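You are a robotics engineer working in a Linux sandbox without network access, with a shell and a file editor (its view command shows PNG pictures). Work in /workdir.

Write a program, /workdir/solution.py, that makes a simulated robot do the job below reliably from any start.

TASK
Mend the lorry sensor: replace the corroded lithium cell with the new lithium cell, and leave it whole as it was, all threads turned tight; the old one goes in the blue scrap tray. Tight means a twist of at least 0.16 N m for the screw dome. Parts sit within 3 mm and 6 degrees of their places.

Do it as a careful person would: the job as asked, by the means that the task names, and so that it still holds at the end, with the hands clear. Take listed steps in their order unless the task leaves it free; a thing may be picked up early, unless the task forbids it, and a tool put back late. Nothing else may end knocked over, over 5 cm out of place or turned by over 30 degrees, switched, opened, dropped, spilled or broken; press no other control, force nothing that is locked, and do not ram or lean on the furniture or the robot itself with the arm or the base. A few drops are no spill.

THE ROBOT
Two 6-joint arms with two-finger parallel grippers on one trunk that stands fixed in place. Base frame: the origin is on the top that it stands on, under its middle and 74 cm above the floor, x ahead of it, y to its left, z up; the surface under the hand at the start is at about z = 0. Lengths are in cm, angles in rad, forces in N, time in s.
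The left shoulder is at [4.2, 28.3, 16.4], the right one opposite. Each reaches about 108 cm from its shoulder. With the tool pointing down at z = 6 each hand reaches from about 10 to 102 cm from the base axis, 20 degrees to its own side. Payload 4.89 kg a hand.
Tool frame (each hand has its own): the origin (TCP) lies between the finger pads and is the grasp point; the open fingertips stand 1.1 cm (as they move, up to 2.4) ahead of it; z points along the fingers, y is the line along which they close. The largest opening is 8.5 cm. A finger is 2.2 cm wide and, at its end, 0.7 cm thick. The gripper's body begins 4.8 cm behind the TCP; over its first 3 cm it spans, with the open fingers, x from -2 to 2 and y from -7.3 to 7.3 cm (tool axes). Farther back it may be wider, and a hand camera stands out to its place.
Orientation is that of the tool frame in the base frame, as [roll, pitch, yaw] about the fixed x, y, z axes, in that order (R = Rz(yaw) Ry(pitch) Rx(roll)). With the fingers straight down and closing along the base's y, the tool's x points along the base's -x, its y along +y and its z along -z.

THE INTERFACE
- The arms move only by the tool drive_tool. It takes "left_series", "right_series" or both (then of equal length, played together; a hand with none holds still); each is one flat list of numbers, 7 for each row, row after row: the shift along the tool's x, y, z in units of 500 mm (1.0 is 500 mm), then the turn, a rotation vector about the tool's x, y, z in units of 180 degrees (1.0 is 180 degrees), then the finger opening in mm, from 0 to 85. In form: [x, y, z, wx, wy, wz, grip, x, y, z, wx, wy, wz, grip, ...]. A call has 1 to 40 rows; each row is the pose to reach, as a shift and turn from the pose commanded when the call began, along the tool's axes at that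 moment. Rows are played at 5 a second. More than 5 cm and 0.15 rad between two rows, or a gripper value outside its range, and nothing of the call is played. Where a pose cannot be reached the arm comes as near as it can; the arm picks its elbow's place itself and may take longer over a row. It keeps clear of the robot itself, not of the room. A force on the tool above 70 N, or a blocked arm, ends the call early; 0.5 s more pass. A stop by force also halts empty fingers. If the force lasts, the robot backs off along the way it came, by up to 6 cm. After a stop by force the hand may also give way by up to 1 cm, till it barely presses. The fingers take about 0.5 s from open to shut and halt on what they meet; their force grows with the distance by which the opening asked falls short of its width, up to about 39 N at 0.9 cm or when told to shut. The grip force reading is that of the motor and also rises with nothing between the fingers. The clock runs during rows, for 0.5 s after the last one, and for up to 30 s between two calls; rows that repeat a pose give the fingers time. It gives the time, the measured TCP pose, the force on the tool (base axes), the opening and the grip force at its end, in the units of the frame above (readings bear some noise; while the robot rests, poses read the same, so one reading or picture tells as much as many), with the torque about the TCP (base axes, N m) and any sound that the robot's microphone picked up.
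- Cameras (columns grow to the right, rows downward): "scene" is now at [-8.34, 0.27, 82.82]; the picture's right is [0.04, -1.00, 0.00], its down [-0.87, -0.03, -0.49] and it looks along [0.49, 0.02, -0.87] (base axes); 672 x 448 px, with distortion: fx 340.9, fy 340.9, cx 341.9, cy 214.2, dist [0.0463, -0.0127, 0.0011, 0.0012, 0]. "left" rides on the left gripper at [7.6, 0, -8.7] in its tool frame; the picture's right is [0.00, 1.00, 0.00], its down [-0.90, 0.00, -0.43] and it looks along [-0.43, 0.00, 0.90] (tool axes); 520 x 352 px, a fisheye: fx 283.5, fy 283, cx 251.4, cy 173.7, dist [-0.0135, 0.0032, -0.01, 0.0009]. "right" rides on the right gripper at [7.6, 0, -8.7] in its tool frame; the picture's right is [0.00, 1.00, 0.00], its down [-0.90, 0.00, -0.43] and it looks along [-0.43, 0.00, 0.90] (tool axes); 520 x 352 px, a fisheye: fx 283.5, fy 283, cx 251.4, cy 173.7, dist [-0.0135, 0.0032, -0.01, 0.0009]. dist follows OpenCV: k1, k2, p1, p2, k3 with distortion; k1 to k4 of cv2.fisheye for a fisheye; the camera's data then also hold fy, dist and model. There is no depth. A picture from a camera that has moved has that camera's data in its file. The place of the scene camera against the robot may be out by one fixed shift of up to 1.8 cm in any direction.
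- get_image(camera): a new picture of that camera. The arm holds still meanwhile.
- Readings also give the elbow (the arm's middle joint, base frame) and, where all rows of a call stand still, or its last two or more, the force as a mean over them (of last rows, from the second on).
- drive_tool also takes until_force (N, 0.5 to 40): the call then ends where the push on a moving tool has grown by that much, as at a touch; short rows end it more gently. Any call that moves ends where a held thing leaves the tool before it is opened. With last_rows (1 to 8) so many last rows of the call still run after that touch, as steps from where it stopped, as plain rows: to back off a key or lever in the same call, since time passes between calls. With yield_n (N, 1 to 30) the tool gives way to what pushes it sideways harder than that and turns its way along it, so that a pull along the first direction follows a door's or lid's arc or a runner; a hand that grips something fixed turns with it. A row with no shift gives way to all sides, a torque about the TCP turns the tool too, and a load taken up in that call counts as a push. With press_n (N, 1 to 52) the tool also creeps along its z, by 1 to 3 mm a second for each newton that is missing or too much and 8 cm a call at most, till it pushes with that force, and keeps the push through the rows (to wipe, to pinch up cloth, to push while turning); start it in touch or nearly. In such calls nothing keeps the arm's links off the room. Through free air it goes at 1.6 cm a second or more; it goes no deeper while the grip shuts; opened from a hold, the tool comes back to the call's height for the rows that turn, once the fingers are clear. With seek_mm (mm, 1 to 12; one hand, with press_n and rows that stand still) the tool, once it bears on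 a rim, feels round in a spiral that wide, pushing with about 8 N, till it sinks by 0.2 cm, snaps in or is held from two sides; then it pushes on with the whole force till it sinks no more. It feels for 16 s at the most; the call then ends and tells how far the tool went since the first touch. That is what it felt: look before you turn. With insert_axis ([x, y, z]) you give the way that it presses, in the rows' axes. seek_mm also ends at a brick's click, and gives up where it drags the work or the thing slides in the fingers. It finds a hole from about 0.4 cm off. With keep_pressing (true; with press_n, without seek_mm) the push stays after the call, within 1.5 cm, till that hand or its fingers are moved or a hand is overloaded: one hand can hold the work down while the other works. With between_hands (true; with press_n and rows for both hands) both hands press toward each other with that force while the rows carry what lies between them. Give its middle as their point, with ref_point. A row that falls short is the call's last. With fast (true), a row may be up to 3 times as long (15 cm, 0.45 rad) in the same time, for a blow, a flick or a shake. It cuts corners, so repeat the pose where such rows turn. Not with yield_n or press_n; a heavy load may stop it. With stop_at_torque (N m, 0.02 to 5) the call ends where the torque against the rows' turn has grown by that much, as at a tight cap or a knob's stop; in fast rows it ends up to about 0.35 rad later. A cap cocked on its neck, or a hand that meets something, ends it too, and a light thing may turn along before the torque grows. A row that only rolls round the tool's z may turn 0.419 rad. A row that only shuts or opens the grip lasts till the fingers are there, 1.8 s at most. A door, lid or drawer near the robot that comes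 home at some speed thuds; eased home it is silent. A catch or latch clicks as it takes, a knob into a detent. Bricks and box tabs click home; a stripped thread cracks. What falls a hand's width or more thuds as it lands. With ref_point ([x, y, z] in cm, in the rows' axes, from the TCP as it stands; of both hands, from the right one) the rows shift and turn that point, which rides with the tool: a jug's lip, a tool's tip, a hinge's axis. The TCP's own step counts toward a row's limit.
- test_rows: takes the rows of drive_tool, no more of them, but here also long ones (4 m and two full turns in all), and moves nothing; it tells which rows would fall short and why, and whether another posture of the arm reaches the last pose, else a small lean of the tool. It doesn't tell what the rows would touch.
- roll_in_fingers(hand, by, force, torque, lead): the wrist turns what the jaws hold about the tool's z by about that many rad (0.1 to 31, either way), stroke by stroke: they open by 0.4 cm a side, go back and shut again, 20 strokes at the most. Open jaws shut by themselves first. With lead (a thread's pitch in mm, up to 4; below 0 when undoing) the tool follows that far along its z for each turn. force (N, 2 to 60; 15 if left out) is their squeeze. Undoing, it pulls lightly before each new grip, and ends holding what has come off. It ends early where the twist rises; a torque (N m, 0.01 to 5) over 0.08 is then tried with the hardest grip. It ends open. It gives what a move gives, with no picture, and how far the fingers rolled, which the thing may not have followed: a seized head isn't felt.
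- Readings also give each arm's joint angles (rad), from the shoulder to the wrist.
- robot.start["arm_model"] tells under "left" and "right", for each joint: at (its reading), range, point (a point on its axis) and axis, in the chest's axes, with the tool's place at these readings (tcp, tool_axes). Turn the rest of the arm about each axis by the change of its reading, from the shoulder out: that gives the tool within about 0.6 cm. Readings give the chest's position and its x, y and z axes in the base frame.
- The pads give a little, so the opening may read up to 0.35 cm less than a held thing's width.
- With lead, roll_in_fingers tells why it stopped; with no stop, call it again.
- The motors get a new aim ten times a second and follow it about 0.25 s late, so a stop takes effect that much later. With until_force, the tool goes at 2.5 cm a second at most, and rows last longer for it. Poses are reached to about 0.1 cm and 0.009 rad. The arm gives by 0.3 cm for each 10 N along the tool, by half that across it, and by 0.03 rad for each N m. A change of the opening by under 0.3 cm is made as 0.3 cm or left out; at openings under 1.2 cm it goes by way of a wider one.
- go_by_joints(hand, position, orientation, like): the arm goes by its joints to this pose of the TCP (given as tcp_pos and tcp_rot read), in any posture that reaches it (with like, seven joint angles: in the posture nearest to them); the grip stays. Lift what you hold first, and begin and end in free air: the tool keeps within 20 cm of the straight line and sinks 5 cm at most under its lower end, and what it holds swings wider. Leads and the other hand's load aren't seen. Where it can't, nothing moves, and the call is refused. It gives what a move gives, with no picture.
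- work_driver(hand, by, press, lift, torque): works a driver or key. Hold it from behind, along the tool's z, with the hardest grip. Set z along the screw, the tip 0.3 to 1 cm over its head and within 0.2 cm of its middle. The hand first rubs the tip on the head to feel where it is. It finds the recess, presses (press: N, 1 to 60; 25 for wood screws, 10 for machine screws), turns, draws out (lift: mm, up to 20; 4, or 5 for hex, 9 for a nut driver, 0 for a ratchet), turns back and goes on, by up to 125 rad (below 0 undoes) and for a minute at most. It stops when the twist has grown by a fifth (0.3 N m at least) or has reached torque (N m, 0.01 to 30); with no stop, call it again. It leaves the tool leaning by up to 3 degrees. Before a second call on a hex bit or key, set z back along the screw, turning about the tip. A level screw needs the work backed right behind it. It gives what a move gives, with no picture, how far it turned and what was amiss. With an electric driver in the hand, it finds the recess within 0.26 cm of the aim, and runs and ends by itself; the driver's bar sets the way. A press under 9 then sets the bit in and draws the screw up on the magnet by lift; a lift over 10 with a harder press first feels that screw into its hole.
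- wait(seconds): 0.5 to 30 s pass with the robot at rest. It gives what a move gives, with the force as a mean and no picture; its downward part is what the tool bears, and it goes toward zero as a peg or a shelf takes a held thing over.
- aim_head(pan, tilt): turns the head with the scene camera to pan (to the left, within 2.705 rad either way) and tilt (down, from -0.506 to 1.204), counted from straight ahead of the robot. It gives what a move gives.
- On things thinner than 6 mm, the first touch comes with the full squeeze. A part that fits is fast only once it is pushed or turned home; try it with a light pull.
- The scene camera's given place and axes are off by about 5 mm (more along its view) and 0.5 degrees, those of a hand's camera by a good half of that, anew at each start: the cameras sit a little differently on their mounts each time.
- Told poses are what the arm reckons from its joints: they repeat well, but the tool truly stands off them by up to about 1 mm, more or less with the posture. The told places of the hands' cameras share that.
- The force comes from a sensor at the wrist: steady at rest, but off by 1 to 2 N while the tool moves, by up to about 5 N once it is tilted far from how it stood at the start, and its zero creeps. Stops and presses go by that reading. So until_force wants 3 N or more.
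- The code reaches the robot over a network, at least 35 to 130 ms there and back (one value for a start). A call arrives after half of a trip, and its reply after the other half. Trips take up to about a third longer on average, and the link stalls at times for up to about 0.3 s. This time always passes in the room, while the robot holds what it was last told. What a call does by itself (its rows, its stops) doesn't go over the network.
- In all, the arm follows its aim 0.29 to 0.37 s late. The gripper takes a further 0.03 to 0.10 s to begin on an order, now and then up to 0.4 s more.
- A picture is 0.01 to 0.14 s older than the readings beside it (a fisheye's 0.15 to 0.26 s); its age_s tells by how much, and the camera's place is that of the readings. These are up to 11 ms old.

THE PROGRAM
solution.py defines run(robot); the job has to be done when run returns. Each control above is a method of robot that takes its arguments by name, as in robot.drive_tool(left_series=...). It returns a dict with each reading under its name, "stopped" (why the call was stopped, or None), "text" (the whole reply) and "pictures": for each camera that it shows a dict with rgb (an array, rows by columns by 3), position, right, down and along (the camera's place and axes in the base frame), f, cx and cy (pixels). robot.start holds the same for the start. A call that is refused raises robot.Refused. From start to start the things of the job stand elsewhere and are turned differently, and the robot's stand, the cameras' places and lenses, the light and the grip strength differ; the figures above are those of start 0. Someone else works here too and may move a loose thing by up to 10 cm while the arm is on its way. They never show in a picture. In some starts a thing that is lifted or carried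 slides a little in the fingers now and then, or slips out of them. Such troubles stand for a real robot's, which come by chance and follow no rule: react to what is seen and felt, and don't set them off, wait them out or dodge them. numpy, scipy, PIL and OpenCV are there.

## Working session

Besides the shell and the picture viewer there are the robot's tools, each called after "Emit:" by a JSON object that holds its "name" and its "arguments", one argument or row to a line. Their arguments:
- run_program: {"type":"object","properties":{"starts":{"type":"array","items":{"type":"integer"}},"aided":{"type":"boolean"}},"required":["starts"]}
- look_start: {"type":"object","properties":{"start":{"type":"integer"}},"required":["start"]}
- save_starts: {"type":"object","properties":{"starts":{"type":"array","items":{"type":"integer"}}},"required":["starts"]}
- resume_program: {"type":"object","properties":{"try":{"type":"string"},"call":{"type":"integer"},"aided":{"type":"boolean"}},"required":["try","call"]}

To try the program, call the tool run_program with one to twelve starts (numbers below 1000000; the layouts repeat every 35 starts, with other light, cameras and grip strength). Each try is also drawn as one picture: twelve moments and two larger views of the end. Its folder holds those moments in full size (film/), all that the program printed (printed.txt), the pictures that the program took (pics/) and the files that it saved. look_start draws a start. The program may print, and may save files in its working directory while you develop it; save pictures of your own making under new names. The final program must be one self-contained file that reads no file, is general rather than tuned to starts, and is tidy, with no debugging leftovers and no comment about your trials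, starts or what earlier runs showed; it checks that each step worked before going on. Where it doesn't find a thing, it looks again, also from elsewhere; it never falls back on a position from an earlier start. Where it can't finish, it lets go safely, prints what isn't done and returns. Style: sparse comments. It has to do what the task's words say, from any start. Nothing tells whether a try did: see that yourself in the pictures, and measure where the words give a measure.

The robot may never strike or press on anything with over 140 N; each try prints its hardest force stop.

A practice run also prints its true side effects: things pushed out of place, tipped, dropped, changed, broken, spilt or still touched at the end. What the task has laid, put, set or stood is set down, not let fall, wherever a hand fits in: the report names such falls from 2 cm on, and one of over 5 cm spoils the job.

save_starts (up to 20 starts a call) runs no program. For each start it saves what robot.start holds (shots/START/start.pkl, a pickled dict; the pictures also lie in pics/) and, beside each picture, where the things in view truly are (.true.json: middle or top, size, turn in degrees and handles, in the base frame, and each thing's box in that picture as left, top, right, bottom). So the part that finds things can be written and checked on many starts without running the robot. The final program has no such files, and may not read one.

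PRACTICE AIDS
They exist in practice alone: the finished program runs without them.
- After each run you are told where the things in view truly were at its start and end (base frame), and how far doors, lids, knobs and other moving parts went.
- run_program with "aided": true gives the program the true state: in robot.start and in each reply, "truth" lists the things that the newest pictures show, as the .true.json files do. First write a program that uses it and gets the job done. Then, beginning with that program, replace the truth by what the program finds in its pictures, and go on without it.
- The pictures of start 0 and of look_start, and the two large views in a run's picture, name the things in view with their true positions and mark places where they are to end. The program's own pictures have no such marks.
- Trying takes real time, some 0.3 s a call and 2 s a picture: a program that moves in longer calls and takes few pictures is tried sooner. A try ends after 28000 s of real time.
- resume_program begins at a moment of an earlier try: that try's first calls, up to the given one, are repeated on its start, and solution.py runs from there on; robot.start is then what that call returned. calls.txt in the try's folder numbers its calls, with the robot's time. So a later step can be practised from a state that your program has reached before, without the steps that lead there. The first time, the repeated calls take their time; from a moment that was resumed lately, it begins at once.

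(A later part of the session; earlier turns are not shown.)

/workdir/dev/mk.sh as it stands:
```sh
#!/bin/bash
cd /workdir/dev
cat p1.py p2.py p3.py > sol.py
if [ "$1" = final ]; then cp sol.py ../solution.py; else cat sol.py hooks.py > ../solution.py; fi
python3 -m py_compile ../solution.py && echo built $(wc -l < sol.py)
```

Emit:
{"name": "run_program", "arguments": {
  "starts": [325,326,327,328,329,330,331,332,333,334,335,336]
}}

```text
start 325: the program ran to its end; ended at 477 s after 279 calls; force stops 0; side effects: none; picture: runs/040_start325/film.png
truly, at the start (base frame, cm): lorry sensor body middle [42.3, 5.4, 3.2], turned -114.0 degrees; new lithium cell middle [39.0, -6.0, 2.3], turned -90.0 degrees; screw dome middle [42.3, 5.4, 4.4], turned -114.0 degrees; blue scrap tray top [29.4, -0.5, 1.5], turned 150.0 degrees; lorry sensor leaflet middle [59.8, 9.0, 13.3], turned -90.0 degrees; scrap tray middle [29.4, -0.5, 2.3], turned 150.0 degrees
truly, at the end (base frame, cm): lorry sensor body middle [42.4, 5.4, 3.2], turned -111.0 degrees; new lithium cell middle [42.5, 5.4, 3.5], turned -111.0 degrees; screw dome middle [42.4, 5.4, 4.4], turned -112.0 degrees; corroded lithium cell middle [29.3, -0.8, 1.9], turned -114.0 degrees; blue scrap tray top [29.4, -0.5, 1.5], turned 150.0 degrees; scrap tray middle [29.4, -0.5, 2.3], turned 150.0 degrees; green parts board middle [33.0, 9.0, 1.0], turned -90.0 degrees; lorry sensor leaflet middle [59.8, 9.0, 13.3], turned -90.0 degrees
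The sensor is mended, its dome tightened to 0.48 N m; the corroded cell is in the tray.

start 326: the program ran to its end; ended at 673 s after 399 calls; force stops 0; side effects: none; picture: runs/040_start326/film.png
truly, at the start (base frame, cm): lorry sensor body middle [25.2, 2.2, 3.2], turned -49.0 degrees; new lithium cell middle [37.5, -3.1, 2.3], turned -91.0 degrees; screw dome middle [25.2, 2.2, 4.4], turned -49.0 degrees; blue scrap tray top [29.2, -13.9, 1.5], turned -91.0 degrees; lorry sensor leaflet middle [59.8, 9.0, 13.3], turned -90.0 degrees; green parts board middle [31.8, 12.1, 1.0], turned -91.0 degrees; scrap tray middle [29.2, -13.9, 2.3], turned -91.0 degrees
truly, at the end (base frame, cm): lorry sensor body middle [25.2, 2.8, 3.2], turned -7.0 degrees; new lithium cell middle [25.2, 2.8, 3.5], turned -11.0 degrees; screw dome middle [25.2, 2.8, 4.4], turned -7.0 degrees; corroded lithium cell middle [29.2, -13.9, 1.9], turned -11.0 degrees; blue scrap tray top [29.2, -13.8, 1.5], turned -91.0 degrees; scrap tray middle [29.2, -13.8, 2.3], turned -91.0 degrees; green parts board middle [31.9, 12.1, 1.0], turned -91.0 degrees; lorry sensor leaflet middle [59.8, 9.0, 13.3], turned -90.0 degrees
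The sensor is mended, its dome tightened to 0.46 N m; the corroded cell is in the tray.

start 327: the program ran to its end; ended at 434 s after 277 calls; force stops 0; side effects: none; picture: runs/040_start327/film.png
truly, at the start (base frame, cm): lorry sensor body middle [40.4, 8.3, 3.2], turned -95.0 degrees; new lithium cell middle [37.7, -5.0, 2.3], turned -90.0 degrees; screw dome middle [40.4, 8.3, 4.4], turned -95.0 degrees; blue scrap tray top [29.8, -16.1, 1.5], turned -90.0 degrees; lorry sensor leaflet middle [59.8, 9.0, 13.3], turned -90.0 degrees; scrap tray middle [29.8, -16.1, 2.3], turned -90.0 degrees
truly, at the end (base frame, cm): lorry sensor body middle [40.4, 8.3, 3.2], turned -94.0 degrees; new lithium cell middle [40.4, 8.3, 3.5], turned -93.0 degrees; screw dome middle [40.4, 8.3, 4.4], turned -93.0 degrees; corroded lithium cell middle [29.7, -16.1, 1.9], turned -94.0 degrees; blue scrap tray top [29.8, -16.1, 1.5], turned -90.0 degrees; scrap tray middle [29.8, -16.1, 2.3], turned -90.0 degrees; green parts board middle [31.6, 9.9, 1.0], turned -90.0 degrees; lorry sensor leaflet middle [59.8, 9.0, 13.3], turned -90.0 degrees
The sensor is mended, its dome tightened to 0.44 N m; the corroded cell is in the tray.

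start 328: the program ran to its end; ended at 451 s after 283 calls; force stops 0; side effects: none; picture: runs/040_start328/film.png
truly, at the start (base frame, cm): lorry sensor body middle [26.6, 10.4, 3.2], turned -96.0 degrees; new lithium cell middle [39.0, -6.0, 2.3], turned -90.0 degrees; screw dome middle [26.6, 10.4, 4.4], turned -96.0 degrees; blue scrap tray top [29.1, -4.9, 1.5], turned -118.0 degrees; lorry sensor leaflet middle [59.8, 9.0, 13.3], turned -90.0 degrees; scrap tray middle [29.1, -4.9, 2.3], turned -118.0 degrees
truly, at the end (base frame, cm): lorry sensor body middle [26.8, 10.6, 3.2], turned -93.0 degrees; new lithium cell middle [26.8, 10.6, 3.5], turned -93.0 degrees; screw dome middle [26.8, 10.6, 4.4], turned -94.0 degrees; corroded lithium cell middle [29.4, -4.7, 1.9], turned -95.0 degrees; blue scrap tray top [29.1, -4.9, 1.5], turned -118.0 degrees; scrap tray middle [29.1, -4.9, 2.3], turned -118.0 degrees; green parts board middle [33.0, 9.0, 1.0], turned -90.0 degrees; lorry sensor leaflet middle [59.8, 9.0, 13.3], turned -90.0 degrees
The sensor is mended, its dome tightened to 0.46 N m; the corroded cell is in the tray.

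start 329: the program ran to its end; ended at 444 s after 278 calls; force stops 0; side effects: none; picture: runs/040_start329/film.png
truly, at the start (base frame, cm): lorry sensor body middle [35.0, 3.2, 3.2], turned -139.0 degrees; new lithium cell middle [37.6, -10.8, 2.3], turned -90.0 degrees; screw dome middle [35.0, 3.2, 4.4], turned -139.0 degrees; blue scrap tray top [29.7, -21.9, 1.5], turned -90.0 degrees; lorry sensor leaflet middle [59.6, 11.2, 13.3], turned -90.0 degrees; scrap tray middle [29.7, -21.9, 2.3], turned -90.0 degrees; green parts board middle [31.6, 4.1, 1.0], turned -90.0 degrees
truly, at the end (base frame, cm): lorry sensor body middle [35.0, 3.3, 3.2], turned -137.0 degrees; new lithium cell middle [35.0, 3.2, 3.5], turned -136.0 degrees; screw dome middle [35.0, 3.3, 4.4], turned -136.0 degrees; corroded lithium cell middle [29.8, -21.9, 1.9], turned -139.0 degrees; blue scrap tray top [29.7, -21.9, 1.5], turned -90.0 degrees; scrap tray middle [29.7, -21.9, 2.3], turned -90.0 degrees; green parts board middle [31.6, 4.2, 1.0], turned -90.0 degrees
The sensor is mended, its dome tightened to 0.44 N m; the corroded cell is in the tray.

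start 330: the program ran to its end; ended at 476 s after 285 calls; force stops 0; side effects: none; picture: runs/040_start330/film.png
truly, at the start (base frame, cm): lorry sensor body middle [37.2, -1.6, 3.2], turned -84.0 degrees; new lithium cell middle [39.0, -11.0, 2.3], turned -90.0 degrees; screw dome middle [37.2, -1.6, 4.4], turned -84.0 degrees; blue scrap tray top [31.0, -22.0, 1.5], turned -90.0 degrees; lorry sensor leaflet middle [59.8, 4.0, 13.3], turned -90.0 degrees; scrap tray middle [31.0, -22.0, 2.3], turned -90.0 degrees; green parts board middle [33.0, 4.0, 1.0], turned -90.0 degrees
truly, at the end (base frame, cm): lorry sensor body middle [37.5, -1.5, 3.2], turned -82.0 degrees; new lithium cell middle [37.5, -1.5, 3.5], turned -82.0 degrees; screw dome middle [37.5, -1.5, 4.4], turned -89.0 degrees; corroded lithium cell middle [31.1, -22.1, 1.9], turned -84.0 degrees; blue scrap tray top [31.0, -22.0, 1.5], turned -90.0 degrees; scrap tray middle [31.0, -22.0, 2.3], turned -90.0 degrees; green parts board middle [33.0, 4.0, 1.0], turned -90.0 degrees; lorry sensor leaflet middle [59.8, 4.0, 13.3], turned -90.0 degrees
The sensor is mended, its dome tightened to 0.46 N m; the corroded cell is in the tray.

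start 331: the program ran to its end; ended at 483 s after 284 calls; force stops 0; side effects: none; picture: runs/040_start331/film.png
truly, at the start (base frame, cm): lorry sensor body middle [24.3, 5.8, 3.2], turned -56.0 degrees; new lithium cell middle [38.1, -8.8, 2.3], turned -89.0 degrees; screw dome middle [24.3, 5.8, 4.4], turned -56.0 degrees; blue scrap tray top [30.3, -19.9, 1.5], turned -89.0 degrees; lorry sensor leaflet middle [59.8, 9.0, 13.3], turned -90.0 degrees; scrap tray middle [30.3, -19.9, 2.3], turned -89.0 degrees; green parts board middle [31.9, 6.1, 1.0], turned -89.0 degrees
truly, at the end (base frame, cm): lorry sensor body middle [24.3, 6.3, 3.2], turned -55.0 degrees; new lithium cell middle [24.3, 6.3, 3.5], turned -54.0 degrees; screw dome middle [24.3, 6.3, 4.4], turned -54.0 degrees; corroded lithium cell middle [30.3, -20.0, 1.9], turned -55.0 degrees; blue scrap tray top [30.3, -19.9, 1.5], turned -89.0 degrees; scrap tray middle [30.3, -19.9, 2.3], turned -89.0 degrees; green parts board middle [31.9, 6.1, 1.0], turned -89.0 degrees; lorry sensor leaflet middle [59.8, 9.0, 13.3], turned -90.0 degrees
The sensor is mended, its dome tightened to 0.45 N m; the corroded cell is in the tray.

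start 332: the program ran to its end; ended at 706 s after 384 calls; force stops 0; side effects: none; picture: runs/040_start332/film.png
truly, at the start (base frame, cm): lorry sensor body middle [26.7, 2.4, 3.2], turned -70.0 degrees; new lithium cell middle [37.9, -5.3, 2.3], turned -89.0 degrees; screw dome middle [26.7, 2.4, 4.4], turned -70.0 degrees; blue scrap tray top [30.0, -16.3, 1.5], turned -89.0 degrees; lorry sensor leaflet middle [59.8, 9.0, 13.3], turned -90.0 degrees; scrap tray middle [30.0, -16.3, 2.3], turned -89.0 degrees; green parts board middle [31.7, 9.7, 1.0], turned -89.0 degrees
truly, at the end (base frame, cm): lorry sensor body middle [26.8, 2.8, 3.2], turned 14.0 degrees; new lithium cell middle [26.8, 2.7, 3.5], turned 17.0 degrees; screw dome middle [26.8, 2.8, 4.4], turned 14.0 degrees; corroded lithium cell middle [29.9, -16.5, 1.9], turned 9.0 degrees; blue scrap tray top [30.0, -16.3, 1.5], turned -89.0 degrees; scrap tray middle [30.0, -16.3, 2.3], turned -89.0 degrees; green parts board middle [31.8, 9.7, 1.0], turned -89.0 degrees; lorry sensor leaflet middle [59.8, 9.0, 13.3], turned -90.0 degrees
The sensor is mended, its dome tightened to 0.51 N m; the corroded cell is in the tray.

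start 333: the program ran to its end; ended at 440 s after 278 calls; force stops 0; side effects: none; picture: runs/040_start333/film.png
truly, at the start (base frame, cm): lorry sensor body middle [32.7, 11.4, 3.2], turned -130.0 degrees; new lithium cell middle [37.1, -8.8, 2.3], turned -89.0 degrees; screw dome middle [32.7, 11.4, 4.4], turned -130.0 degrees; blue scrap tray top [29.4, -20.0, 1.5], turned -89.0 degrees; lorry sensor leaflet middle [59.6, 10.3, 13.3], turned -90.0 degrees; scrap tray middle [29.4, -20.0, 2.3], turned -89.0 degrees; green parts board middle [30.8, 6.0, 1.0], turned -89.0 degrees
truly, at the end (base frame, cm): lorry sensor body middle [32.6, 11.4, 3.2], turned -126.0 degrees; new lithium cell middle [32.6, 11.4, 3.5], turned -125.0 degrees; screw dome middle [32.6, 11.4, 4.4], turned -124.0 degrees; corroded lithium cell middle [29.2, -20.1, 1.9], turned -128.0 degrees; blue scrap tray top [29.4, -20.0, 1.5], turned -89.0 degrees; scrap tray middle [29.4, -20.0, 2.3], turned -89.0 degrees; green parts board middle [30.8, 6.1, 1.0], turned -89.0 degrees
The sensor is mended, its dome tightened to 0.67 N m; the corroded cell is in the tray.

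start 334: the program ran to its end; ended at 455 s after 280 calls; force stops 0; side effects: none; picture: runs/040_start334/film.png
truly, at the start (base frame, cm): lorry sensor body middle [25.3, -4.1, 3.2], turned -112.0 degrees; new lithium cell middle [37.2, -11.0, 2.3], turned -90.0 degrees; screw dome middle [25.3, -4.1, 4.4], turned -112.0 degrees; blue scrap tray top [29.3, -22.0, 1.5], turned -90.0 degrees; lorry sensor leaflet middle [59.9, 11.2, 13.3], turned -91.0 degrees; green parts board middle [31.2, 4.0, 1.0], turned -90.0 degrees; scrap tray middle [29.3, -22.0, 2.3], turned -90.0 degrees
truly, at the end (base frame, cm): lorry sensor body middle [25.4, -3.9, 3.2], turned -109.0 degrees; new lithium cell middle [25.4, -4.0, 3.5], turned -109.0 degrees; screw dome middle [25.4, -3.9, 4.4], turned -109.0 degrees; corroded lithium cell middle [29.2, -22.1, 1.9], turned -112.0 degrees; blue scrap tray top [29.3, -22.0, 1.5], turned -90.0 degrees; scrap tray middle [29.3, -22.0, 2.3], turned -90.0 degrees; green parts board middle [31.2, 4.0, 1.0], turned -90.0 degrees
The sensor is mended, its dome tightened to 0.44 N m; the corroded cell is in the tray.

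start 335: the program ran to its end; ended at 457 s after 292 calls; force stops 0; side effects: none; picture: runs/040_start335/film.png
truly, at the start (base frame, cm): lorry sensor body middle [26.8, 0.6, 3.2], turned -119.0 degrees; new lithium cell middle [37.9, -8.2, 2.3], turned -90.0 degrees; screw dome middle [26.8, 0.6, 4.4], turned -119.0 degrees; blue scrap tray top [30.0, -19.2, 1.5], turned -90.0 degrees; lorry sensor leaflet middle [59.8, 4.0, 13.3], turned -90.0 degrees; scrap tray middle [30.0, -19.2, 2.3], turned -90.0 degrees; green parts board middle [31.8, 6.8, 1.0], turned -90.0 degrees
truly, at the end (base frame, cm): lorry sensor body middle [26.9, 0.7, 3.2], turned -118.0 degrees; new lithium cell middle [26.9, 0.7, 3.5], turned -111.0 degrees; screw dome middle [26.9, 0.7, 4.4], turned -117.0 degrees; corroded lithium cell middle [29.9, -19.2, 1.9], turned -119.0 degrees; blue scrap tray top [30.0, -19.2, 1.5], turned -90.0 degrees; scrap tray middle [30.0, -19.2, 2.3], turned -90.0 degrees; green parts board middle [31.8, 6.8, 1.0], turned -90.0 degrees; lorry sensor leaflet middle [59.8, 4.0, 13.3], turned -90.0 degrees
The sensor is mended, its dome tightened to 0.49 N m; the corroded cell is in the tray.

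start 336: the program ran to its end; ended at 427 s after 284 calls; force stops 0; side effects: none; picture: runs/040_start336/film.png
truly, at the start (base frame, cm): lorry sensor body middle [37.6, 9.2, 3.2], turned -62.0 degrees; new lithium cell middle [38.5, -9.4, 2.3], turned -89.0 degrees; screw dome middle [37.6, 9.2, 4.4], turned -62.0 degrees; blue scrap tray top [30.6, -20.5, 1.5], turned -89.0 degrees; lorry sensor leaflet middle [59.8, 4.0, 13.3], turned -90.0 degrees; scrap tray middle [30.6, -20.5, 2.3], turned -89.0 degrees; green parts board middle [32.3, 5.5, 1.0], turned -89.0 degrees
truly, at the end (base frame, cm): lorry sensor body middle [37.7, 9.3, 3.2], turned -59.0 degrees; new lithium cell middle [37.7, 9.3, 3.5], turned -59.0 degrees; screw dome middle [37.7, 9.3, 4.4], turned -59.0 degrees; corroded lithium cell middle [30.6, -20.5, 1.9], turned -62.0 degrees; blue scrap tray top [30.6, -20.5, 1.5], turned -89.0 degrees; scrap tray middle [30.6, -20.5, 2.3], turned -89.0 degrees; green parts board middle [32.3, 5.5, 1.0], turned -89.0 degrees; lorry sensor leaflet middle [59.8, 4.0, 13.3], turned -90.0 degrees
The sensor is mended, its dome tightened to 0.44 N m; the corroded cell is in the tray.
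```

```bash
cd /workdir/runs && head -c 600 040_start326/calls.txt; echo; wc -l 040_start326/calls.txt; ls 040_start326; cat /workdir/dev/u10.py; cat /workdir/dev/w1.py; cat /workdir/dev/ds.py
```

```text
1 1.2 s drive_tool
2 3.7 s drive_tool
3 4.9 s drive_tool
4 6.7 s drive_tool
5 9.9 s drive_tool
6 10.0 s get_image
7 14.8 s drive_tool
8 14.9 s get_image
9 16.3 s drive_tool
10 16.4 s get_image
11 20.0 s drive_tool
12 20.1 s get_image
13 21.6 s drive_tool
14 21.6 s get_image
15 27.1 s drive_tool
16 28.4 s drive_tool
17 28.5 s get_image
18 29.9 s drive_tool
19 30.0 s get_image
20 33.6 s drive_tool
21 33.7 s get_image
22 39.4 s drive_tool
23 41.7 s drive_tool
24 41.8 s get_image
25 47.4 s drive_tool
26 50.3 s drive_tool
27 52.5 s drive_tool
28 53.9 s drive_tool
29 55.0 s drive_tool
30 56.8 s driv
399 040_start326/calls.txt
calls.txt
film
film.png
pics
printed.txt
solution.py
import glob,json,sys,cv2,numpy as np
import ds
r=sys.argv[1]; fs=sorted(glob.glob(f'/workdir/runs/{r}/pics/*right.png'))[1:]
tr=[]
for i,f in enumerate(fs):
    p=json.load(open(f[:-4]+'.json')); a,d=np.array(p['along']),np.array(p['down'])
    tz=a*0.9-d*0.43; tx=-d*0.9-a*0.43; tcp=np.array(p['position'])-7.6*tx+8.7*tz
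    tr.append('%d/%d(%.0f,%.0f,%.0f)'%(i,int(f.split('/')[-1][:3])-1,*tcp))
if len(sys.argv)==4: print(*tr[int(sys.argv[2]):int(sys.argv[3])])
else: ds.sheet([(tr[int(n)],cv2.imread(fs[int(n)])[...,::-1]) for n in sys.argv[2].split(',')],crop=(90,60,420,340),sc=0.8,cols=5)
import glob,json,cv2,numpy as np
from sol import *
np.set_printoptions(precision=2,suppress=True,linewidth=200)
def load(r):
    out=[]
    for f in sorted(glob.glob(f'/workdir/runs/{r}/pics/*right.png'))[1:]:
        p=json.load(open(f[:-4]+'.json')); p['rgb']=cv2.imread(f)[...,::-1].copy()
        a,d=np.array(p['along']),np.array(p['down'])
        tz=a*0.9-d*0.43; tx=-d*0.9-a*0.43; tcp=np.array(p['position'])-7.6*tx+8.7*tz
        v=View(p,np.array(p['position']),camera_axes(p),np.zeros(6)); v.tcp=tcp; v.yaw=np.arctan2(-p['right'][0],p['right'][1]); out.append(v)
    return out
if __name__=='__main__':
    V=load('031_start321')
    for i in (11,12,13,14,16,20,25,29):
        v=V[i]; h=level(v.tcp,v.tcp[2],v.yaw)
        best=max((DOME.fit([v],h-[0,0,3.88+dz,0,0,0],(1,0.3,1,0,0.1,0),12) for dz in (0,0.5,1,1.5)),key=lambda r:r[1])
        print(i,relative(best[0],h),'%.2f'%best[1])
import pickle,glob,numpy as np,cv2
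def load(d): return pickle.load(open(f'/workdir/runs/{d}/data.pkl','rb'))
def sheet(items,out='/tmp/m.png',crop=(130,100,390,320),sc=1.5,cols=5):
    ims=[]
    for t,im in items:
        im=np.ascontiguousarray(im[crop[1]:crop[3],crop[0]:crop[2],::-1]) if crop else np.ascontiguousarray(im[...,::-1])
        im=cv2.resize(im,None,fx=sc,fy=sc,interpolation=cv2.INTER_CUBIC)
        cv2.putText(im,t,(3,14),0,0.5,(0,255,255),1); ims.append(im)
    while len(ims)%cols: ims.append(np.zeros_like(ims[0]))
    cv2.imwrite(out,np.vstack([np.hstack(ims[i:i+cols]) for i in range(0,len(ims),cols)]))
```

View /workdir/runs/040_start326/film.png

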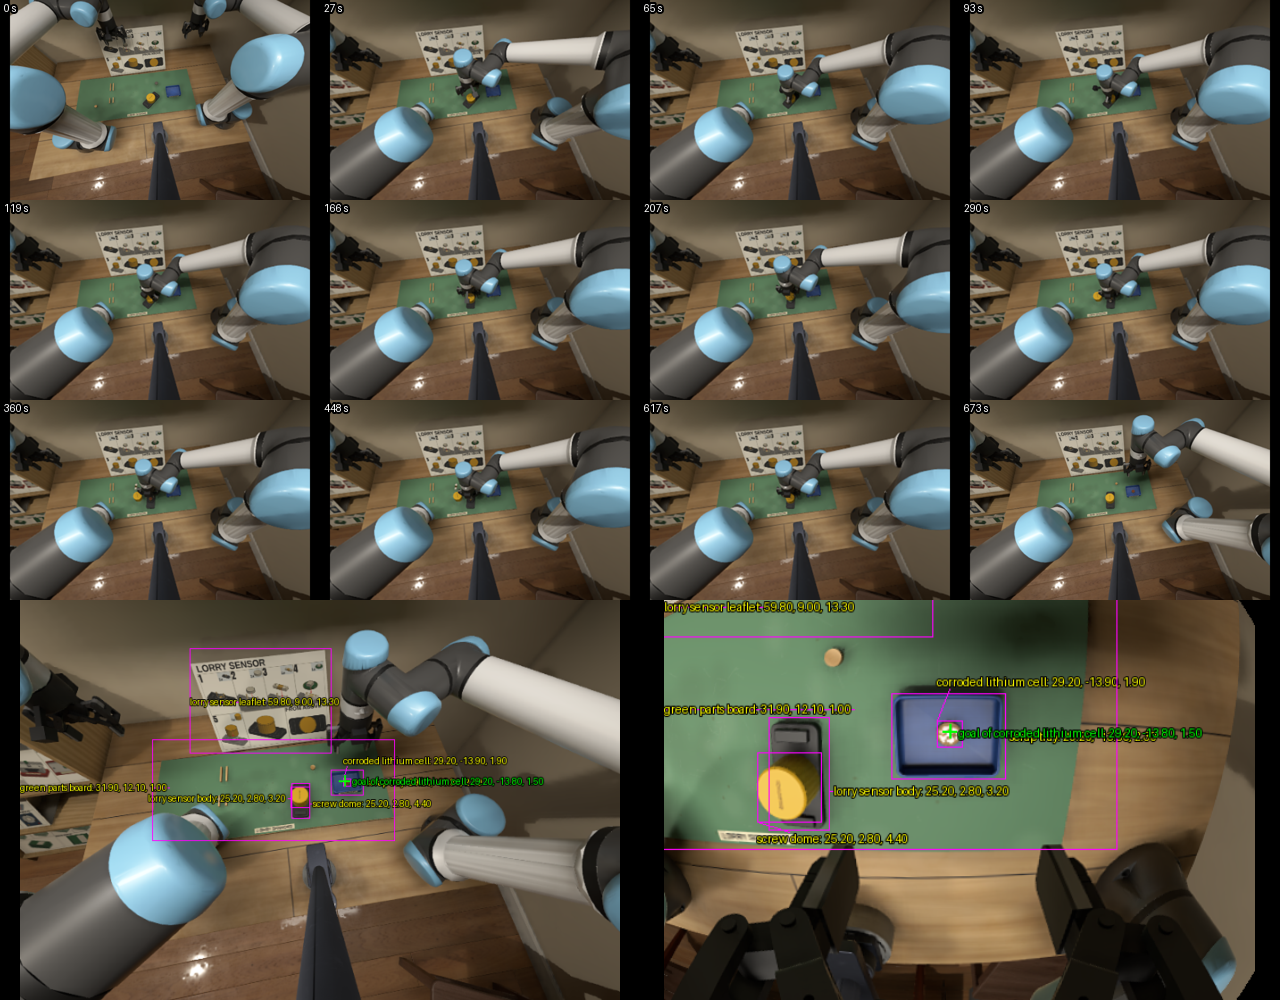

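```bash
cd /workdir/dev && ./mk.sh && python3 u10.py 040_start326 0 45 && python3 u10.py 040_start332 0 45
```

```text
built 1028
0/6(33,11,28) 1/9(25,2,16) 2/11(25,2,9) 3/14(25,2,9) 4/16(25,2,16) 5/20(25,2,16) 6/22(25,2,9) 7/25(25,2,9) 8/29(25,2,9) 9/48(25,2,9) 10/67(25,2,9) 11/75(25,2,7) 12/77(25,2,7) 13/83(25,2,9) 14/101(25,2,9) 15/103(30,6,9) 16/106(25,2,9) 17/122(25,2,9) 18/128(25,2,7) 19/130(25,2,7) 20/134(28,11,12) 21/142(28,11,9) 22/144(33,7,9) 23/147(25,2,10) 24/153(25,2,7) 25/155(25,2,8) 26/159(38,3,9) 27/168(38,3,9) 28/170(37,-3,9) 29/173(25,2,10) 30/180(25,2,6) 31/182(25,2,7) 32/187(25,2,10) 33/194(25,2,6) 34/196(25,2,7) 35/201(25,2,10) 36/208(25,2,6) 37/210(25,2,7) 38/213(37,12,9) 39/222(37,12,9) 40/224(36,6,9) 41/228(25,2,10) 42/234(25,2,6) 43/236(25,2,7) 44/241(25,2,10)
0/6(34,11,28) 1/9(27,2,16) 2/11(27,2,9) 3/14(27,2,9) 4/16(27,2,16) 5/20(27,2,16) 6/22(27,2,9) 7/25(27,2,9) 8/29(27,2,9) 9/48(27,2,9) 10/67(27,2,9) 11/74(27,2,7) 12/76(27,2,7) 13/82(27,2,9) 14/100(27,2,9) 15/102(27,2,9) 16/119(27,2,9) 17/126(27,2,7) 18/128(27,2,7) 19/134(27,2,9) 20/150(27,2,9) 21/153(27,2,9) 22/169(27,2,9) 23/175(27,3,7) 24/178(27,3,7) 25/181(39,3,12) 26/189(39,3,9) 27/191(42,-2,9) 28/193(27,2,9) 29/200(27,3,7) 30/202(27,3,8) 31/205(30,13,9) 32/214(30,13,9) 33/216(31,7,10) 34/219(27,2,10) 35/226(27,3,6) 36/228(27,3,7) 37/231(39,12,9) 38/240(39,12,9) 39/242(40,6,9) 40/245(27,2,9) 41/252(27,3,6) 42/254(27,3,6) 43/257(30,-17,9) 44/259(30,-17,9)
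```

Emit:
{"name": "run_program", "arguments": {
  "starts": [326,332],
  "aided": true
}}

```text
start 326: the program ran to its end; ended at 696 s after 414 calls; force stops 0; side effects: none; picture: runs/041_start326/film.png
truly, at the start (base frame, cm): lorry sensor body middle [25.2, 2.2, 3.2], turned -49.0 degrees; new lithium cell middle [37.5, -3.1, 2.3], turned -91.0 degrees; screw dome middle [25.2, 2.2, 4.4], turned -49.0 degrees; blue scrap tray top [29.2, -13.9, 1.5], turned -91.0 degrees; lorry sensor leaflet middle [59.8, 9.0, 13.3], turned -90.0 degrees; green parts board middle [31.8, 12.1, 1.0], turned -91.0 degrees; scrap tray middle [29.2, -13.9, 2.3], turned -91.0 degrees
truly, at the end (base frame, cm): lorry sensor body middle [25.1, 2.4, 3.2], turned -10.0 degrees; new lithium cell middle [25.1, 2.4, 3.5], turned -13.0 degrees; screw dome middle [25.1, 2.4, 4.4], turned -9.0 degrees; corroded lithium cell middle [29.2, -13.9, 1.9], turned -12.0 degrees; blue scrap tray top [29.2, -13.8, 1.5], turned -91.0 degrees; scrap tray middle [29.2, -13.8, 2.3], turned -91.0 degrees; green parts board middle [31.8, 12.1, 1.0], turned -91.0 degrees; lorry sensor leaflet middle [59.8, 9.0, 13.3], turned -90.0 degrees
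t=123 TROUBLE the screw dome lifts the sensor with it
t=148 TROUBLE the dome does not come loose
t=245 TROUBLE the radio board lifts the sensor with it
t=301 TROUBLE the cell clamp lifts the sensor with it
t=317 TROUBLE the cell clamp lifts the sensor with it
t=373 TROUBLE the corroded cell lifts the sensor with it
t=389 TROUBLE the corroded cell lifts the sensor with it
The sensor is mended, its dome tightened to 0.52 N m; the corroded cell is in the tray.
t=696 pics 89

start 332: the program ran to its end; ended at 471 s after 287 calls; force stops 0; side effects: none; picture: runs/041_start332/film.png
truly, at the start (base frame, cm): lorry sensor body middle [26.7, 2.4, 3.2], turned -70.0 degrees; new lithium cell middle [37.9, -5.3, 2.3], turned -89.0 degrees; screw dome middle [26.7, 2.4, 4.4], turned -70.0 degrees; blue scrap tray top [30.0, -16.3, 1.5], turned -89.0 degrees; lorry sensor leaflet middle [59.8, 9.0, 13.3], turned -90.0 degrees; scrap tray middle [30.0, -16.3, 2.3], turned -89.0 degrees; green parts board middle [31.7, 9.7, 1.0], turned -89.0 degrees
truly, at the end (base frame, cm): lorry sensor body middle [26.7, 2.8, 3.2], turned -68.0 degrees; new lithium cell middle [26.7, 2.7, 3.5], turned -68.0 degrees; screw dome middle [26.7, 2.8, 4.4], turned -69.0 degrees; corroded lithium cell middle [30.1, -16.8, 1.9], turned -70.0 degrees; blue scrap tray top [30.0, -16.3, 1.5], turned -89.0 degrees; scrap tray middle [30.0, -16.3, 2.3], turned -89.0 degrees; green parts board middle [31.7, 9.7, 1.0], turned -89.0 degrees; lorry sensor leaflet middle [59.8, 9.0, 13.3], turned -90.0 degrees
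The sensor is mended, its dome tightened to 0.61 N m; the corroded cell is in the tray.
t=471 pics 67
```

```bash
cd /workdir/runs && grep -n "LIFT\|TROUBLE\|> pick\|> unscrew" 041_start326/log.txt | cut -c1-150 | head -70; echo; grep -n "LIFT\|TROUBLE" 041_start332/log.txt | cut -c1-120; cd ../dev; sed -n 120,247p p1.py; cat p2.py
```

```text
10:  33.9  > unscrew
22:  71.9  > unscrew
40: 111.6   > pick screw dome [25.18  2.32  2.73  4.07]
47: 121.2      LIFT [25.4   2.01  1.1   2.29] 0.54
48: 121.2      LIFT [24.91  1.93  1.1   2.4 ] 0.34
50: 123.1    !! TROUBLE the screw dome lifts the sensor with it [25.15  2.29  6.65  2.29] 
52: 126.1  > unscrew
63: 148.5   !! TROUBLE the dome does not come loose [25.11  2.39  6.46 -1.91] 
65: 151.7  > unscrew
85: 197.1   > pick screw dome [25.12  2.41  2.73 10.3 ]
92: 206.9      LIFT [25.03  2.48  1.1   2.93] 0.64
93: 206.9      LIFT [25.04  2.47  1.1   2.93] 0.66
116: 233.4   > pick radio board [25.11  2.45  4.7   2.91]
123: 243.0      LIFT [25.57  2.29  1.1   2.96] 0.43
124: 243.0      LIFT [25.22  1.88  1.1   3.07] 0.29
126: 245.0    !! TROUBLE the radio board lifts the sensor with it [25.05  2.41  7.46  2.91] 
134: 249.1   > pick radio board [25.11  2.43  4.7   2.94]
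141: 258.7      LIFT [25.53  2.28  1.1   2.96] 0.38
142: 258.7      LIFT [25.53  2.33  1.1   2.94] 0.47
165: 288.2   > pick cell clamp [25.1   2.41  3.9   2.95]
172: 299.0      LIFT [25.46  2.12  1.1   3.02] 0.24
173: 299.0      LIFT [24.98  2.39  1.1   2.94] 0.74
175: 300.9    !! TROUBLE the cell clamp lifts the sensor with it [25.11  2.34  6.51  2.95] 
183: 305.0   > pick cell clamp [25.06  2.33  3.9   2.95]
190: 315.1      LIFT [25.33  2.17  1.1   2.99] 0.33
191: 315.1      LIFT [24.98  2.36  1.1   2.93] 0.71
193: 317.0    !! TROUBLE the cell clamp lifts the sensor with it [25.07  2.34  6.48  2.94] 
201: 321.1   > pick cell clamp [25.07  2.31  3.9   2.95]
208: 331.2      LIFT [24.98  2.33  1.1   2.94] 0.60
209: 331.2      LIFT [25.03  2.35  1.1   2.93] 0.77
232: 360.6   > pick corroded cell [25.12  2.36  3.1   2.94]
239: 370.9      LIFT [24.95  2.36  1.1   2.94] 0.50
240: 370.9      LIFT [25.31  2.18  1.1   3.  ] 0.31
242: 372.8    !! TROUBLE the corroded cell lifts the sensor with it [25.11  2.34  5.92  2.95] 
250: 377.0   > pick corroded cell [25.13  2.34  3.1   2.94]
257: 387.0      LIFT [25.48  2.01  1.1   3.01] 0.22
258: 387.0      LIFT [24.97  2.37  1.1   2.93] 0.57
260: 388.9    !! TROUBLE the corroded cell lifts the sensor with it [25.2   2.37  5.8   2.94] 
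268: 393.1   > pick corroded cell [25.1   2.38  3.1   2.94]
275: 403.3      LIFT [25.45  2.19  1.1   2.97] 0.26
276: 403.3      LIFT [25.48  2.17  1.1   2.99] 0.28
311: 433.6   > pick new cell [37.42 -3.09  1.9   1.57]
360: 489.3   > pick cell clamp [36.73 12.4   1.1   2.94]
394: 532.1   > pick radio board [37.35  3.98  1.1   2.95]
428: 570.4   > pick screw dome [27.84 10.9   1.1   9.56]

47: 119.6      LIFT [26.76  2.15  1.1   1.93] 0.48
48: 119.6      LIFT [26.59  2.39  1.1   1.95] 0.85
78: 153.7      LIFT [26.63  2.48  1.1   1.93] 0.86
79: 153.7      LIFT [26.63  2.44  1.1   1.94] 0.88
109: 182.2      LIFT [26.78  2.15  1.1   1.93] 0.59
110: 182.2      LIFT [26.68  2.4   1.1   1.93] 0.67
140: 212.0      LIFT [26.7   2.37  1.1   1.93] 0.59
141: 212.0      LIFT [26.74  2.27  1.1   1.93] 0.57

def camera_axes(pic):
    return np.array([pic['right'], pic['down'], pic['along']], float).T


class View:
    """One picture with its camera model, white-balanced on the green board."""

    def __init__(self, pic, place, axes, mount):
        self.pic, self.told = pic, (place, axes)
        self.aim(mount)
        rgb = pic['rgb'].astype(np.float32)
        t = tints(cv2.blur(rgb, (5, 5))[::4, ::4])
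        mat = (t[..., GREEN] > 0.17) & (np.abs(t[..., WARM]) < 0.45) & (t[..., LIGHT] > 3.5)
        cast = np.median(t[mat], 0) if mat.sum() > 200 else (4.6, 0.28, 0.0)
        balance = np.array([-cast[WARM] / 2, 0.28 - cast[GREEN], cast[WARM] / 2], np.float32)
        rgb *= np.exp(balance * ramp(rgb.min(2, keepdims=True), 245, 205))
        r, g, b = np.moveaxis(cv2.GaussianBlur(110 * (rgb / 110) ** 2.2, (0, 0), 0.7), -1, 0)
        self.linear = np.dstack([(r + g + b) / 3, g - (r + b) / 2, r - b])
        t = tints(cv2.GaussianBlur(rgb, (0, 0), 1.0))
        gold = ramp(t[..., WARM], 0.38, 0.65)
        mat = ramp(t[..., GREEN], 0.11, 0.2) * (1 - gold)
        blue = ramp(-t[..., WARM], 0.1, 0.3) * (1 - mat)
        self.kinds = np.dstack([mat, 1 - mat - gold - blue, gold, blue]).astype(np.float32)
        self.hidden = np.ones(rgb.shape[:2], np.uint8)
        self.hidden[3:-3, 3:-3] = 0

    def aim(self, mount):
        """Correct the told place and axes by the camera's shift and turn on its mount."""
        place, axes = self.told
        self.eye = place + axes @ mount[:3]
        self.axes = axes @ Rotation.from_rotvec(mount[3:]).as_matrix()

    def project(self, points):
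        q = (np.asarray(points, float) - self.eye) @ self.axes
        k = self.pic['dist']
        if self.pic['model'] == 'fisheye':
            r = np.hypot(q[..., 0], q[..., 1]) + 1e-9
            t = np.arctan2(r, q[..., 2])
            s = np.minimum(t, 1.3) ** 2
            gain = t * (1 + s * (k[0] + s * (k[1] + s * (k[2] + s * k[3])))) / r
            x, y = q[..., 0] * gain, q[..., 1] * gain
        else:
            a, b = np.moveaxis(q[..., :2] / np.maximum(q[..., 2:], 1e-3), -1, 0)
            r = a * a + b * b
            s = np.minimum(r, 2.0)
            gain = 1 + s * (k[0] + s * (k[1] + s * k[4]))
            x = a * gain + 2 * k[2] * a * b + k[3] * (r + 2 * a * a)
            y = b * gain + 2 * k[3] * a * b + k[2] * (r + 2 * b * b)
        return np.stack([self.pic['cx'] + self.pic['f'] * x, self.pic['cy'] + self.pic['fy'] * y], -1)

    def silhouette(self, solid):
        """Indices of the corners of a convex solid that make its outline."""
        q = (solid - self.eye) @ self.axes
        flat = q[:, :2] / np.maximum(q[:, 2:], 0.5)
        return cv2.convexHull(flat.astype(np.float32) * 1000, returnPoints=False)[:, 0]

    def cover(self, solids, margin=2):
        """The mask of hidden pixels with these convex solids added."""
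        mask = self.hidden.copy()
        for solid in solids:
            loop = solid[self.silhouette(solid)]
            uv = self.project(along(loop, 0.1)[0]).clip(-2000, 2000).round().astype(np.int32)
            cv2.fillPoly(mask, [uv], 1)
            cv2.polylines(mask, [uv], True, 1, 2 * margin + 1)
        return mask

    def colours(self, points):
        """The kinds of colour seen at these points (none where hidden), and which points are in sight."""
        uv = self.project(points).clip(-2000, 2000)
        seen = sample(self.hidden, uv.round()) == 0
        return sample(self.kinds, uv) * seen[..., None], seen


class Line:
    """A contour of a model: where a channel rises (sign 1) or falls (-1) outwards, or has a ridge (0)."""

    def __init__(self, points, channel, sign, spacing=0.1, solid=False, front=False, sharp=False, play=1.0):
        self.points, self.channel, self.sign, self.spacing = points, channel, sign, spacing
        self.solid, self.front, self.sharp, self.play = solid, front, sharp, play

    def match(self, view, pose, reach, hidden):
        """For the points in sight: place in the model, normal in the picture, the edge found, its weight."""
        loop = self.points[view.silhouette(placed(self.points, pose))] if self.solid else self.points
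        points, tangent = along(loop, self.spacing)
        uv = view.project(placed(points, pose))
        t = view.project(placed(points + 0.01 * tangent, pose)) - uv
        t /= np.linalg.norm(t, axis=1, keepdims=True) + 1e-12
        normal = np.c_[t[:, 1], -t[:, 0]]
        normal *= np.sign(np.sum(normal * (uv - uv.mean(0))))
        ok = sample(hidden, uv.round()) == 0
        points, uv, t, normal = points[ok], uv[ok], t[ok], normal[ok]
        if not ok.any():
            return points, normal, uv, np.zeros(0)
        reach = max(reach, 2 * self.play)
        s = np.arange(-2 * reach - 6, 2 * reach + 7) * 0.5
        side = np.array([-1.2, 0, 1.2])[:, None, None]
        strips = uv[:, None, None] + normal[:, None, None] * s[:, None] + t[:, None, None] * side
        profile = sample(view.linear, strips).mean(1)
        value, light = profile[..., self.channel], profile[..., LIGHT] + 2
        if self.sign:
            step = profile[:, 7:-3] - profile[:, 3:-7]
            gain = np.linalg.norm(step, axis=2) if self.sharp else self.sign * step[..., self.channel]
            if self.channel != LIGHT:
                tint = value / light
                gain *= ramp(self.sign * (tint[:, 10:] - tint[:, :-10]), 0, 0.2)
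        else:
            gain = value[:, 5:-5] - np.maximum(value[:, 10:], value[:, :-10]) / 2 - (value[:, 10:] + value[:, :-10]) / 4
        gain, s = gain / light.mean(1, keepdims=True), s[5:-5]
        i = 1 + np.argmax(gain[:, 1:-1] * (1 - 0.4 * (s[1:-1] / reach) ** 2), 1)
        a, b, c = (gain[np.arange(len(i)), i + k] for k in (-1, 0, 1))
        offset = s[i] + 0.25 * np.clip((a - c) / np.minimum(a - 2 * b + c, -1e-6), -2, 2)
        weight = ramp(b, 0.04, 0.16) * (b >= 0.98 * np.maximum(a, c))
        return points, normal, uv + normal * offset[:, None], weight


def solve(residual, start, spread, weight, scale):
    """Robust least squares with a prior of that spread round zero."""
    x = np.array(start, float)
    prior = 1 / np.asarray(spread, float) ** 2
    for _ in range(4):
        r = residual(x)
        jac = np.stack([(residual(x + d) - r) / 1e-4 for d in np.eye(len(x)) * 1e-4], 1)
        w = weight / (1 + (r / scale) ** 2) ** 2
        x -= np.linalg.solve(jac.T @ (w[:, None] * jac) + np.diag(prior), jac.T @ (w * r) + prior * x)
    return x


class Thing:
    """A model: rounded footprint, patches of colour to find it by, contours to measure it by.

    grip is the width between the fingers and the fingertips' height on it; seat is its height in the sensor;
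    entry is how far over its seat it may catch, how far over it counts as home, and the step to feel round by.
    """

    def __init__(self, name, size, corner, patches, lines, sure, blockers=(), turns=0,
                 grip=(None, None), seat=None, entry=None):
        self.name, self.corner, self.patches, self.lines, self.sure = name, corner, patches, lines, sure
        self.half, self.height = np.array(size[:2]) / 2, size[2]
        self.blockers, self.turns, self.seat, self.entry = blockers, turns, seat, entry
        self.width, self.bite = grip
        self.large = self.half[0] > 2.5
        self.solid = np.vstack([oblong(*self.half, z, corner) for z in (0, self.height)])

    def outside(self, x, y):
        """Signed distance from the footprint, in its own axes."""
        dx, dy = np.abs(x) - self.half[0] + self.corner, np.abs(y) - self.half[1] + self.corner
        return np.hypot(np.maximum(dx, 0), np.maximum(dy, 0)) + np.minimum(np.maximum(dx, dy), 0) - self.corner

    def distance(self, pose, points):
        local = (np.asarray(points)[..., :2] - pose[:2]) @ frame(pose)[:2, :2]
        return self.outside(local[..., X], local[..., Y])

    def candidates(self, view, middle, reach):
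        """Poses within reach of middle where the colours suit, best first."""
        step = 0.3 if self.large else 0.15
        size = np.hypot(*self.half) + 1.5
        points = grid(level(middle, middle[Z] + 0.7 * min(self.height, 3)), reach + size, step)
        kinds, seen = view.colours(points)
        kinds = kinds + 0.4 * ~seen[..., None]
        layers = [kinds[..., wanted].sum(-1).astype(np.float32) for wanted, _ in self.patches]
        yaws = np.linspace(0, np.pi, self.turns or 1, endpoint=False)
        oval = self.half[0] > self.half[1]
        scores = np.ones((len(yaws) if oval else 1,) + seen.shape)
        for score, yaw in zip(scores, yaws):
            x, y, _ = np.moveaxis(grid(level((0, 0), 0, -yaw), size, step), -1, 0)
            for layer, (_, region) in zip(layers, self.patches):
                kernel = region(np.abs(x), self.outside(x, y)).astype(np.float32)
                score *= cv2.filter2D(layer, -1, kernel / kernel.sum())
        best = scores.max(0) * seen * (np.linalg.norm(points[..., :2] - middle[:2], axis=-1) <= reach)
        found = []
        for _ in range(5):
            i, j = np.unravel_index(best.argmax(), best.shape)
            if best[i, j] < 0.25:
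                break
            found += [level(points[i, j], middle[Z], yaw) for yaw in (yaws[[scores[:, i, j].argmax()]] if oval else yaws)]
            best *= np.linalg.norm(points - points[i, j], axis=-1) > self.half[0]
        return found

    def fit(self, views, start, spread=(1, 1, 0, 0.3, 0, 0), slack=7, mount=None):
        """Lay the contours on the edges in the views. Returns the pose and the share of them found.

        spread bounds the pose's change along its own axes, slack is in pixels; a given mount is refined in place.
        """
        spread = np.r_[spread, [0.35] * 3 + [0.008] * 3 if mount is not None else [0] * 6, [0.5] * len(self.lines)]
        spread[YAW] *= self.turns > 0
        free = np.flatnonzero(spread)
        x = np.zeros(len(spread))
        if mount is not None:
            x[6:12] = mount

        def residual(values):
            x[free] = values
            pose = shifted(start, x)
            turn = frame(pose).T
            bloom = 0.8 * np.tanh(x[12:] / 0.8)
            if mount is not None:
                for view in views:
                    view.aim(x[6:12])
            return np.concatenate([np.sum((view.project(points @ turn + pose[:3]) - found) * normal, 1) + bloom[k]
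                                   for view, k, points, normal, found, _ in pairs])

        for reach in [r for r in (20, 12, 7, 4, 2, 2) if r <= slack]:
            pose = shifted(start, x)
            pairs = []
            facing = [view for view in views
                      if (view.eye - pose[:3]) @ frame(pose)[:, Z] > 0.3 * np.linalg.norm(view.eye - pose[:3])]
            for view in facing or views:
                hidden = view.cover([placed(solid, pose) for solid in self.blockers])
                pairs += [(view, k) + line.match(view, pose, reach, view.hidden if line.front else hidden)
                          for k, line in enumerate(self.lines)]
            weight = np.concatenate([pair[-1] for pair in pairs])
            if weight.sum() < 5 or tilt(pose) > 1.0:
                return pose, 0.0
            miss = residual(solve(residual, x[free], spread[free], weight * 0.5, reach / 2.5))
        if mount is not None:
            mount[:] = x[6:12]
        owner = np.concatenate([np.full(len(pair[-1]), pair[1]) for pair in pairs])
        good = (weight > 0.3) & (np.abs(miss) < np.array([line.play for line in self.lines])[owner])
        shares = [good[owner == k].sum() / max(10, np.sum(owner == k)) for k in range(len(self.lines))]
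        return shifted(start, x), float(np.mean(shares))


def lettering(view, pose):
    """The turn from the dome's x axis to the word on its top; zero where it can't be made out."""
    points = grid(pose + [0, 0, DOME.height, 0, 0, 0], 2.2, 0.05)
    light = sample(view.linear, view.project(points))[..., LIGHT]
    x, y, _ = np.moveaxis(grid(np.zeros(6), 2.2, 0.05), -1, 0)
    ink = cv2.morphologyEx(light, cv2.MORPH_BLACKHAT, np.ones((7, 7))) ** 2 * (np.hypot(x, y) < 2.0)
    moments = ink * view.colours(points)[1] * (x + 1j * y) ** 2
    return np.angle(moments.sum()) / 2 if abs(moments.sum()) > 0.5 * np.abs(moments).sum() else 0.0


PLATE = Line(np.vstack([oblong(6.13, 2.9, 0, 1.0), oblong(6.2, 2.9, 1.03, 1.0)]), GREEN, 1, 0.2, solid=True)
LUGS = [box((4.4 * s, 5.7 * s), (-1.9, 1.9), (1.0, 1.6)) for s in (-1, 1)]
STACK = np.vstack([circle(2.6, 1.0), circle(2.6, 2.0), circle(2.45, 3.8), circle(1.4, 4.7)])
SHELL = np.vstack([circle(2.9, 0), circle(2.9, 3.8), circle(2.7, 4.0)])

BODY = Thing('sensor body', (12.4, 5.8, 1.4), 1.0,
             [([GREY], lambda x, out: (out < -0.3) & (x > 3.5)),
              ([GREY, GOLD], lambda x, out: out < -0.3),
              ([MAT], lambda x, out: (out > 0.4) & (out < 1.4) & (x > 2.5))],
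             [PLATE], 0.55, LUGS + [STACK], turns=18)
TRAY = Thing('scrap tray', (10, 8, 2.4), 0.6,
             [([BLUE], lambda x, out: out < -0.2),
              ([MAT, GREY, GOLD], lambda x, out: (out > 0.3) & (out < 1.3))],
             [Line(np.vstack([oblong(4.9, 3.9, 2.4, 0.6), oblong(4.7, 3.7, 0, 0.6)]), GREEN, 1, 0.3, solid=True)],
             0.35, turns=18)
DOME = Thing('screw dome', (5.8, 5.8, 4.0), 2.9,
             [([GOLD], lambda x, out: out < -0.2),
              ([MAT, GREY, BLUE], lambda x, out: (out > 0.6) & (out < 1.5))],
             [Line(SHELL, WARM, -1, 0.2, solid=True, play=2)], 0.55,
             grip=(5.8, 2.0), seat=DOME_HOME + THREAD_RISE, entry=(3.0, 0.5, 0.12))
RADIO = Thing('radio board', (4.8, 4.8, 1.0), 2.4,
              [([GREY], lambda x, out: out < -1.7),
               ([MAT], lambda x, out: (out > -0.9) & (out < -0.4))],
              [Line(circle(2.21, 0.15), WARM, 0, 0.15), Line(oblong(0.88, 0.98, 1.0), GREEN, 1, front=True, sharp=True)],
              0.62, [box((-0.88, 0.88), (-0.99, 0.99), (0.16, 1.0))], turns=6,
              grip=(2.0, 0.32), seat=3.6, entry=(0.6, 0.25, 0.07))
CLAMP = Thing('cell clamp', (4.52, 1.4, 0.8), 0.0,
              [([GREY], lambda x, out: (out < -0.1) & (x > 1.0)),
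               ([GOLD, GREY], lambda x, out: (out < -0.1) & (x < 0.7)),
               ([MAT, BLUE], lambda x, out: (out > 0.4) & (out < 1.0))],
              [Line(oblong(2.26, 0.69, 0.76), LIGHT, -1, 0.15), Line(oblong(0.8, 0.7, 0.79), WARM, -1),
               Line(circle(0.25, 0.76, 1.77), LIGHT, 1), Line(circle(0.25, 0.76, -1.77), LIGHT, 1)],
              0.53, turns=18, grip=(1.4, 0.15), seat=2.8, entry=(1.4, 0.5, 0.07))
NEW_CELL = Thing('new cell', (2.45, 2.45, 0.77), 1.225,
                 [([GREY], lambda x, out: out < -0.15),
                  ([MAT, BLUE], lambda x, out: (out > 0.3) & (out < 1.0))],
                 [Line(circle(1.2, 0.77), LIGHT, -1, sharp=True)], 0.68,
                 grip=(2.45, 0.35), seat=2.0, entry=(0.3, 0.1, 0.08))
OLD_CELL = Thing('corroded cell', (2.45, 2.45, 0.77), 1.225,
                 [([GOLD], lambda x, out: out < -0.15),
                  ([MAT, BLUE, GREY], lambda x, out: (out > 0.3) & (out < 1.0))],
                 [Line(circle(1.2, 0.77), WARM, -1, sharp=True)], 0.62, grip=(2.45, 0.35), seat=2.0)
COVERED = Thing('covered sensor', (12.4, 5.8, 5.6), 1.0, [], [PLATE], BODY.sure,
                LUGS + [np.vstack([SHELL + [0, 0, DOME_HOME], SHELL + [0, 0, DOME.seat]])], turns=18)
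CLOSED = Thing('closed sensor', (12.4, 5.8, 5.25), 1.0, [],
               [PLATE, Line(SHELL + [0, 0, DOME_HOME], WARM, -1, 0.2, solid=True, front=True, play=2)],
               0.68, LUGS + [SHELL + [0, 0, DOME_HOME]], turns=18)
```

```bash
cd /workdir/dev && python3 u10.py 040_start326 "10,11,12,13,14,17,18,19,30,31" && cp /tmp/m.png /tmp/m1.png && python3 u10.py 040_start332 "10,11,12,13,14,16,17,18,23,24" && python3 -c "
import cv2,numpy as np
cv2.imwrite('/tmp/m.png',np.vstack([cv2.imread('/tmp/m1.png'),cv2.imread('/tmp/m.png')]))"
```

```text
(no output)
```

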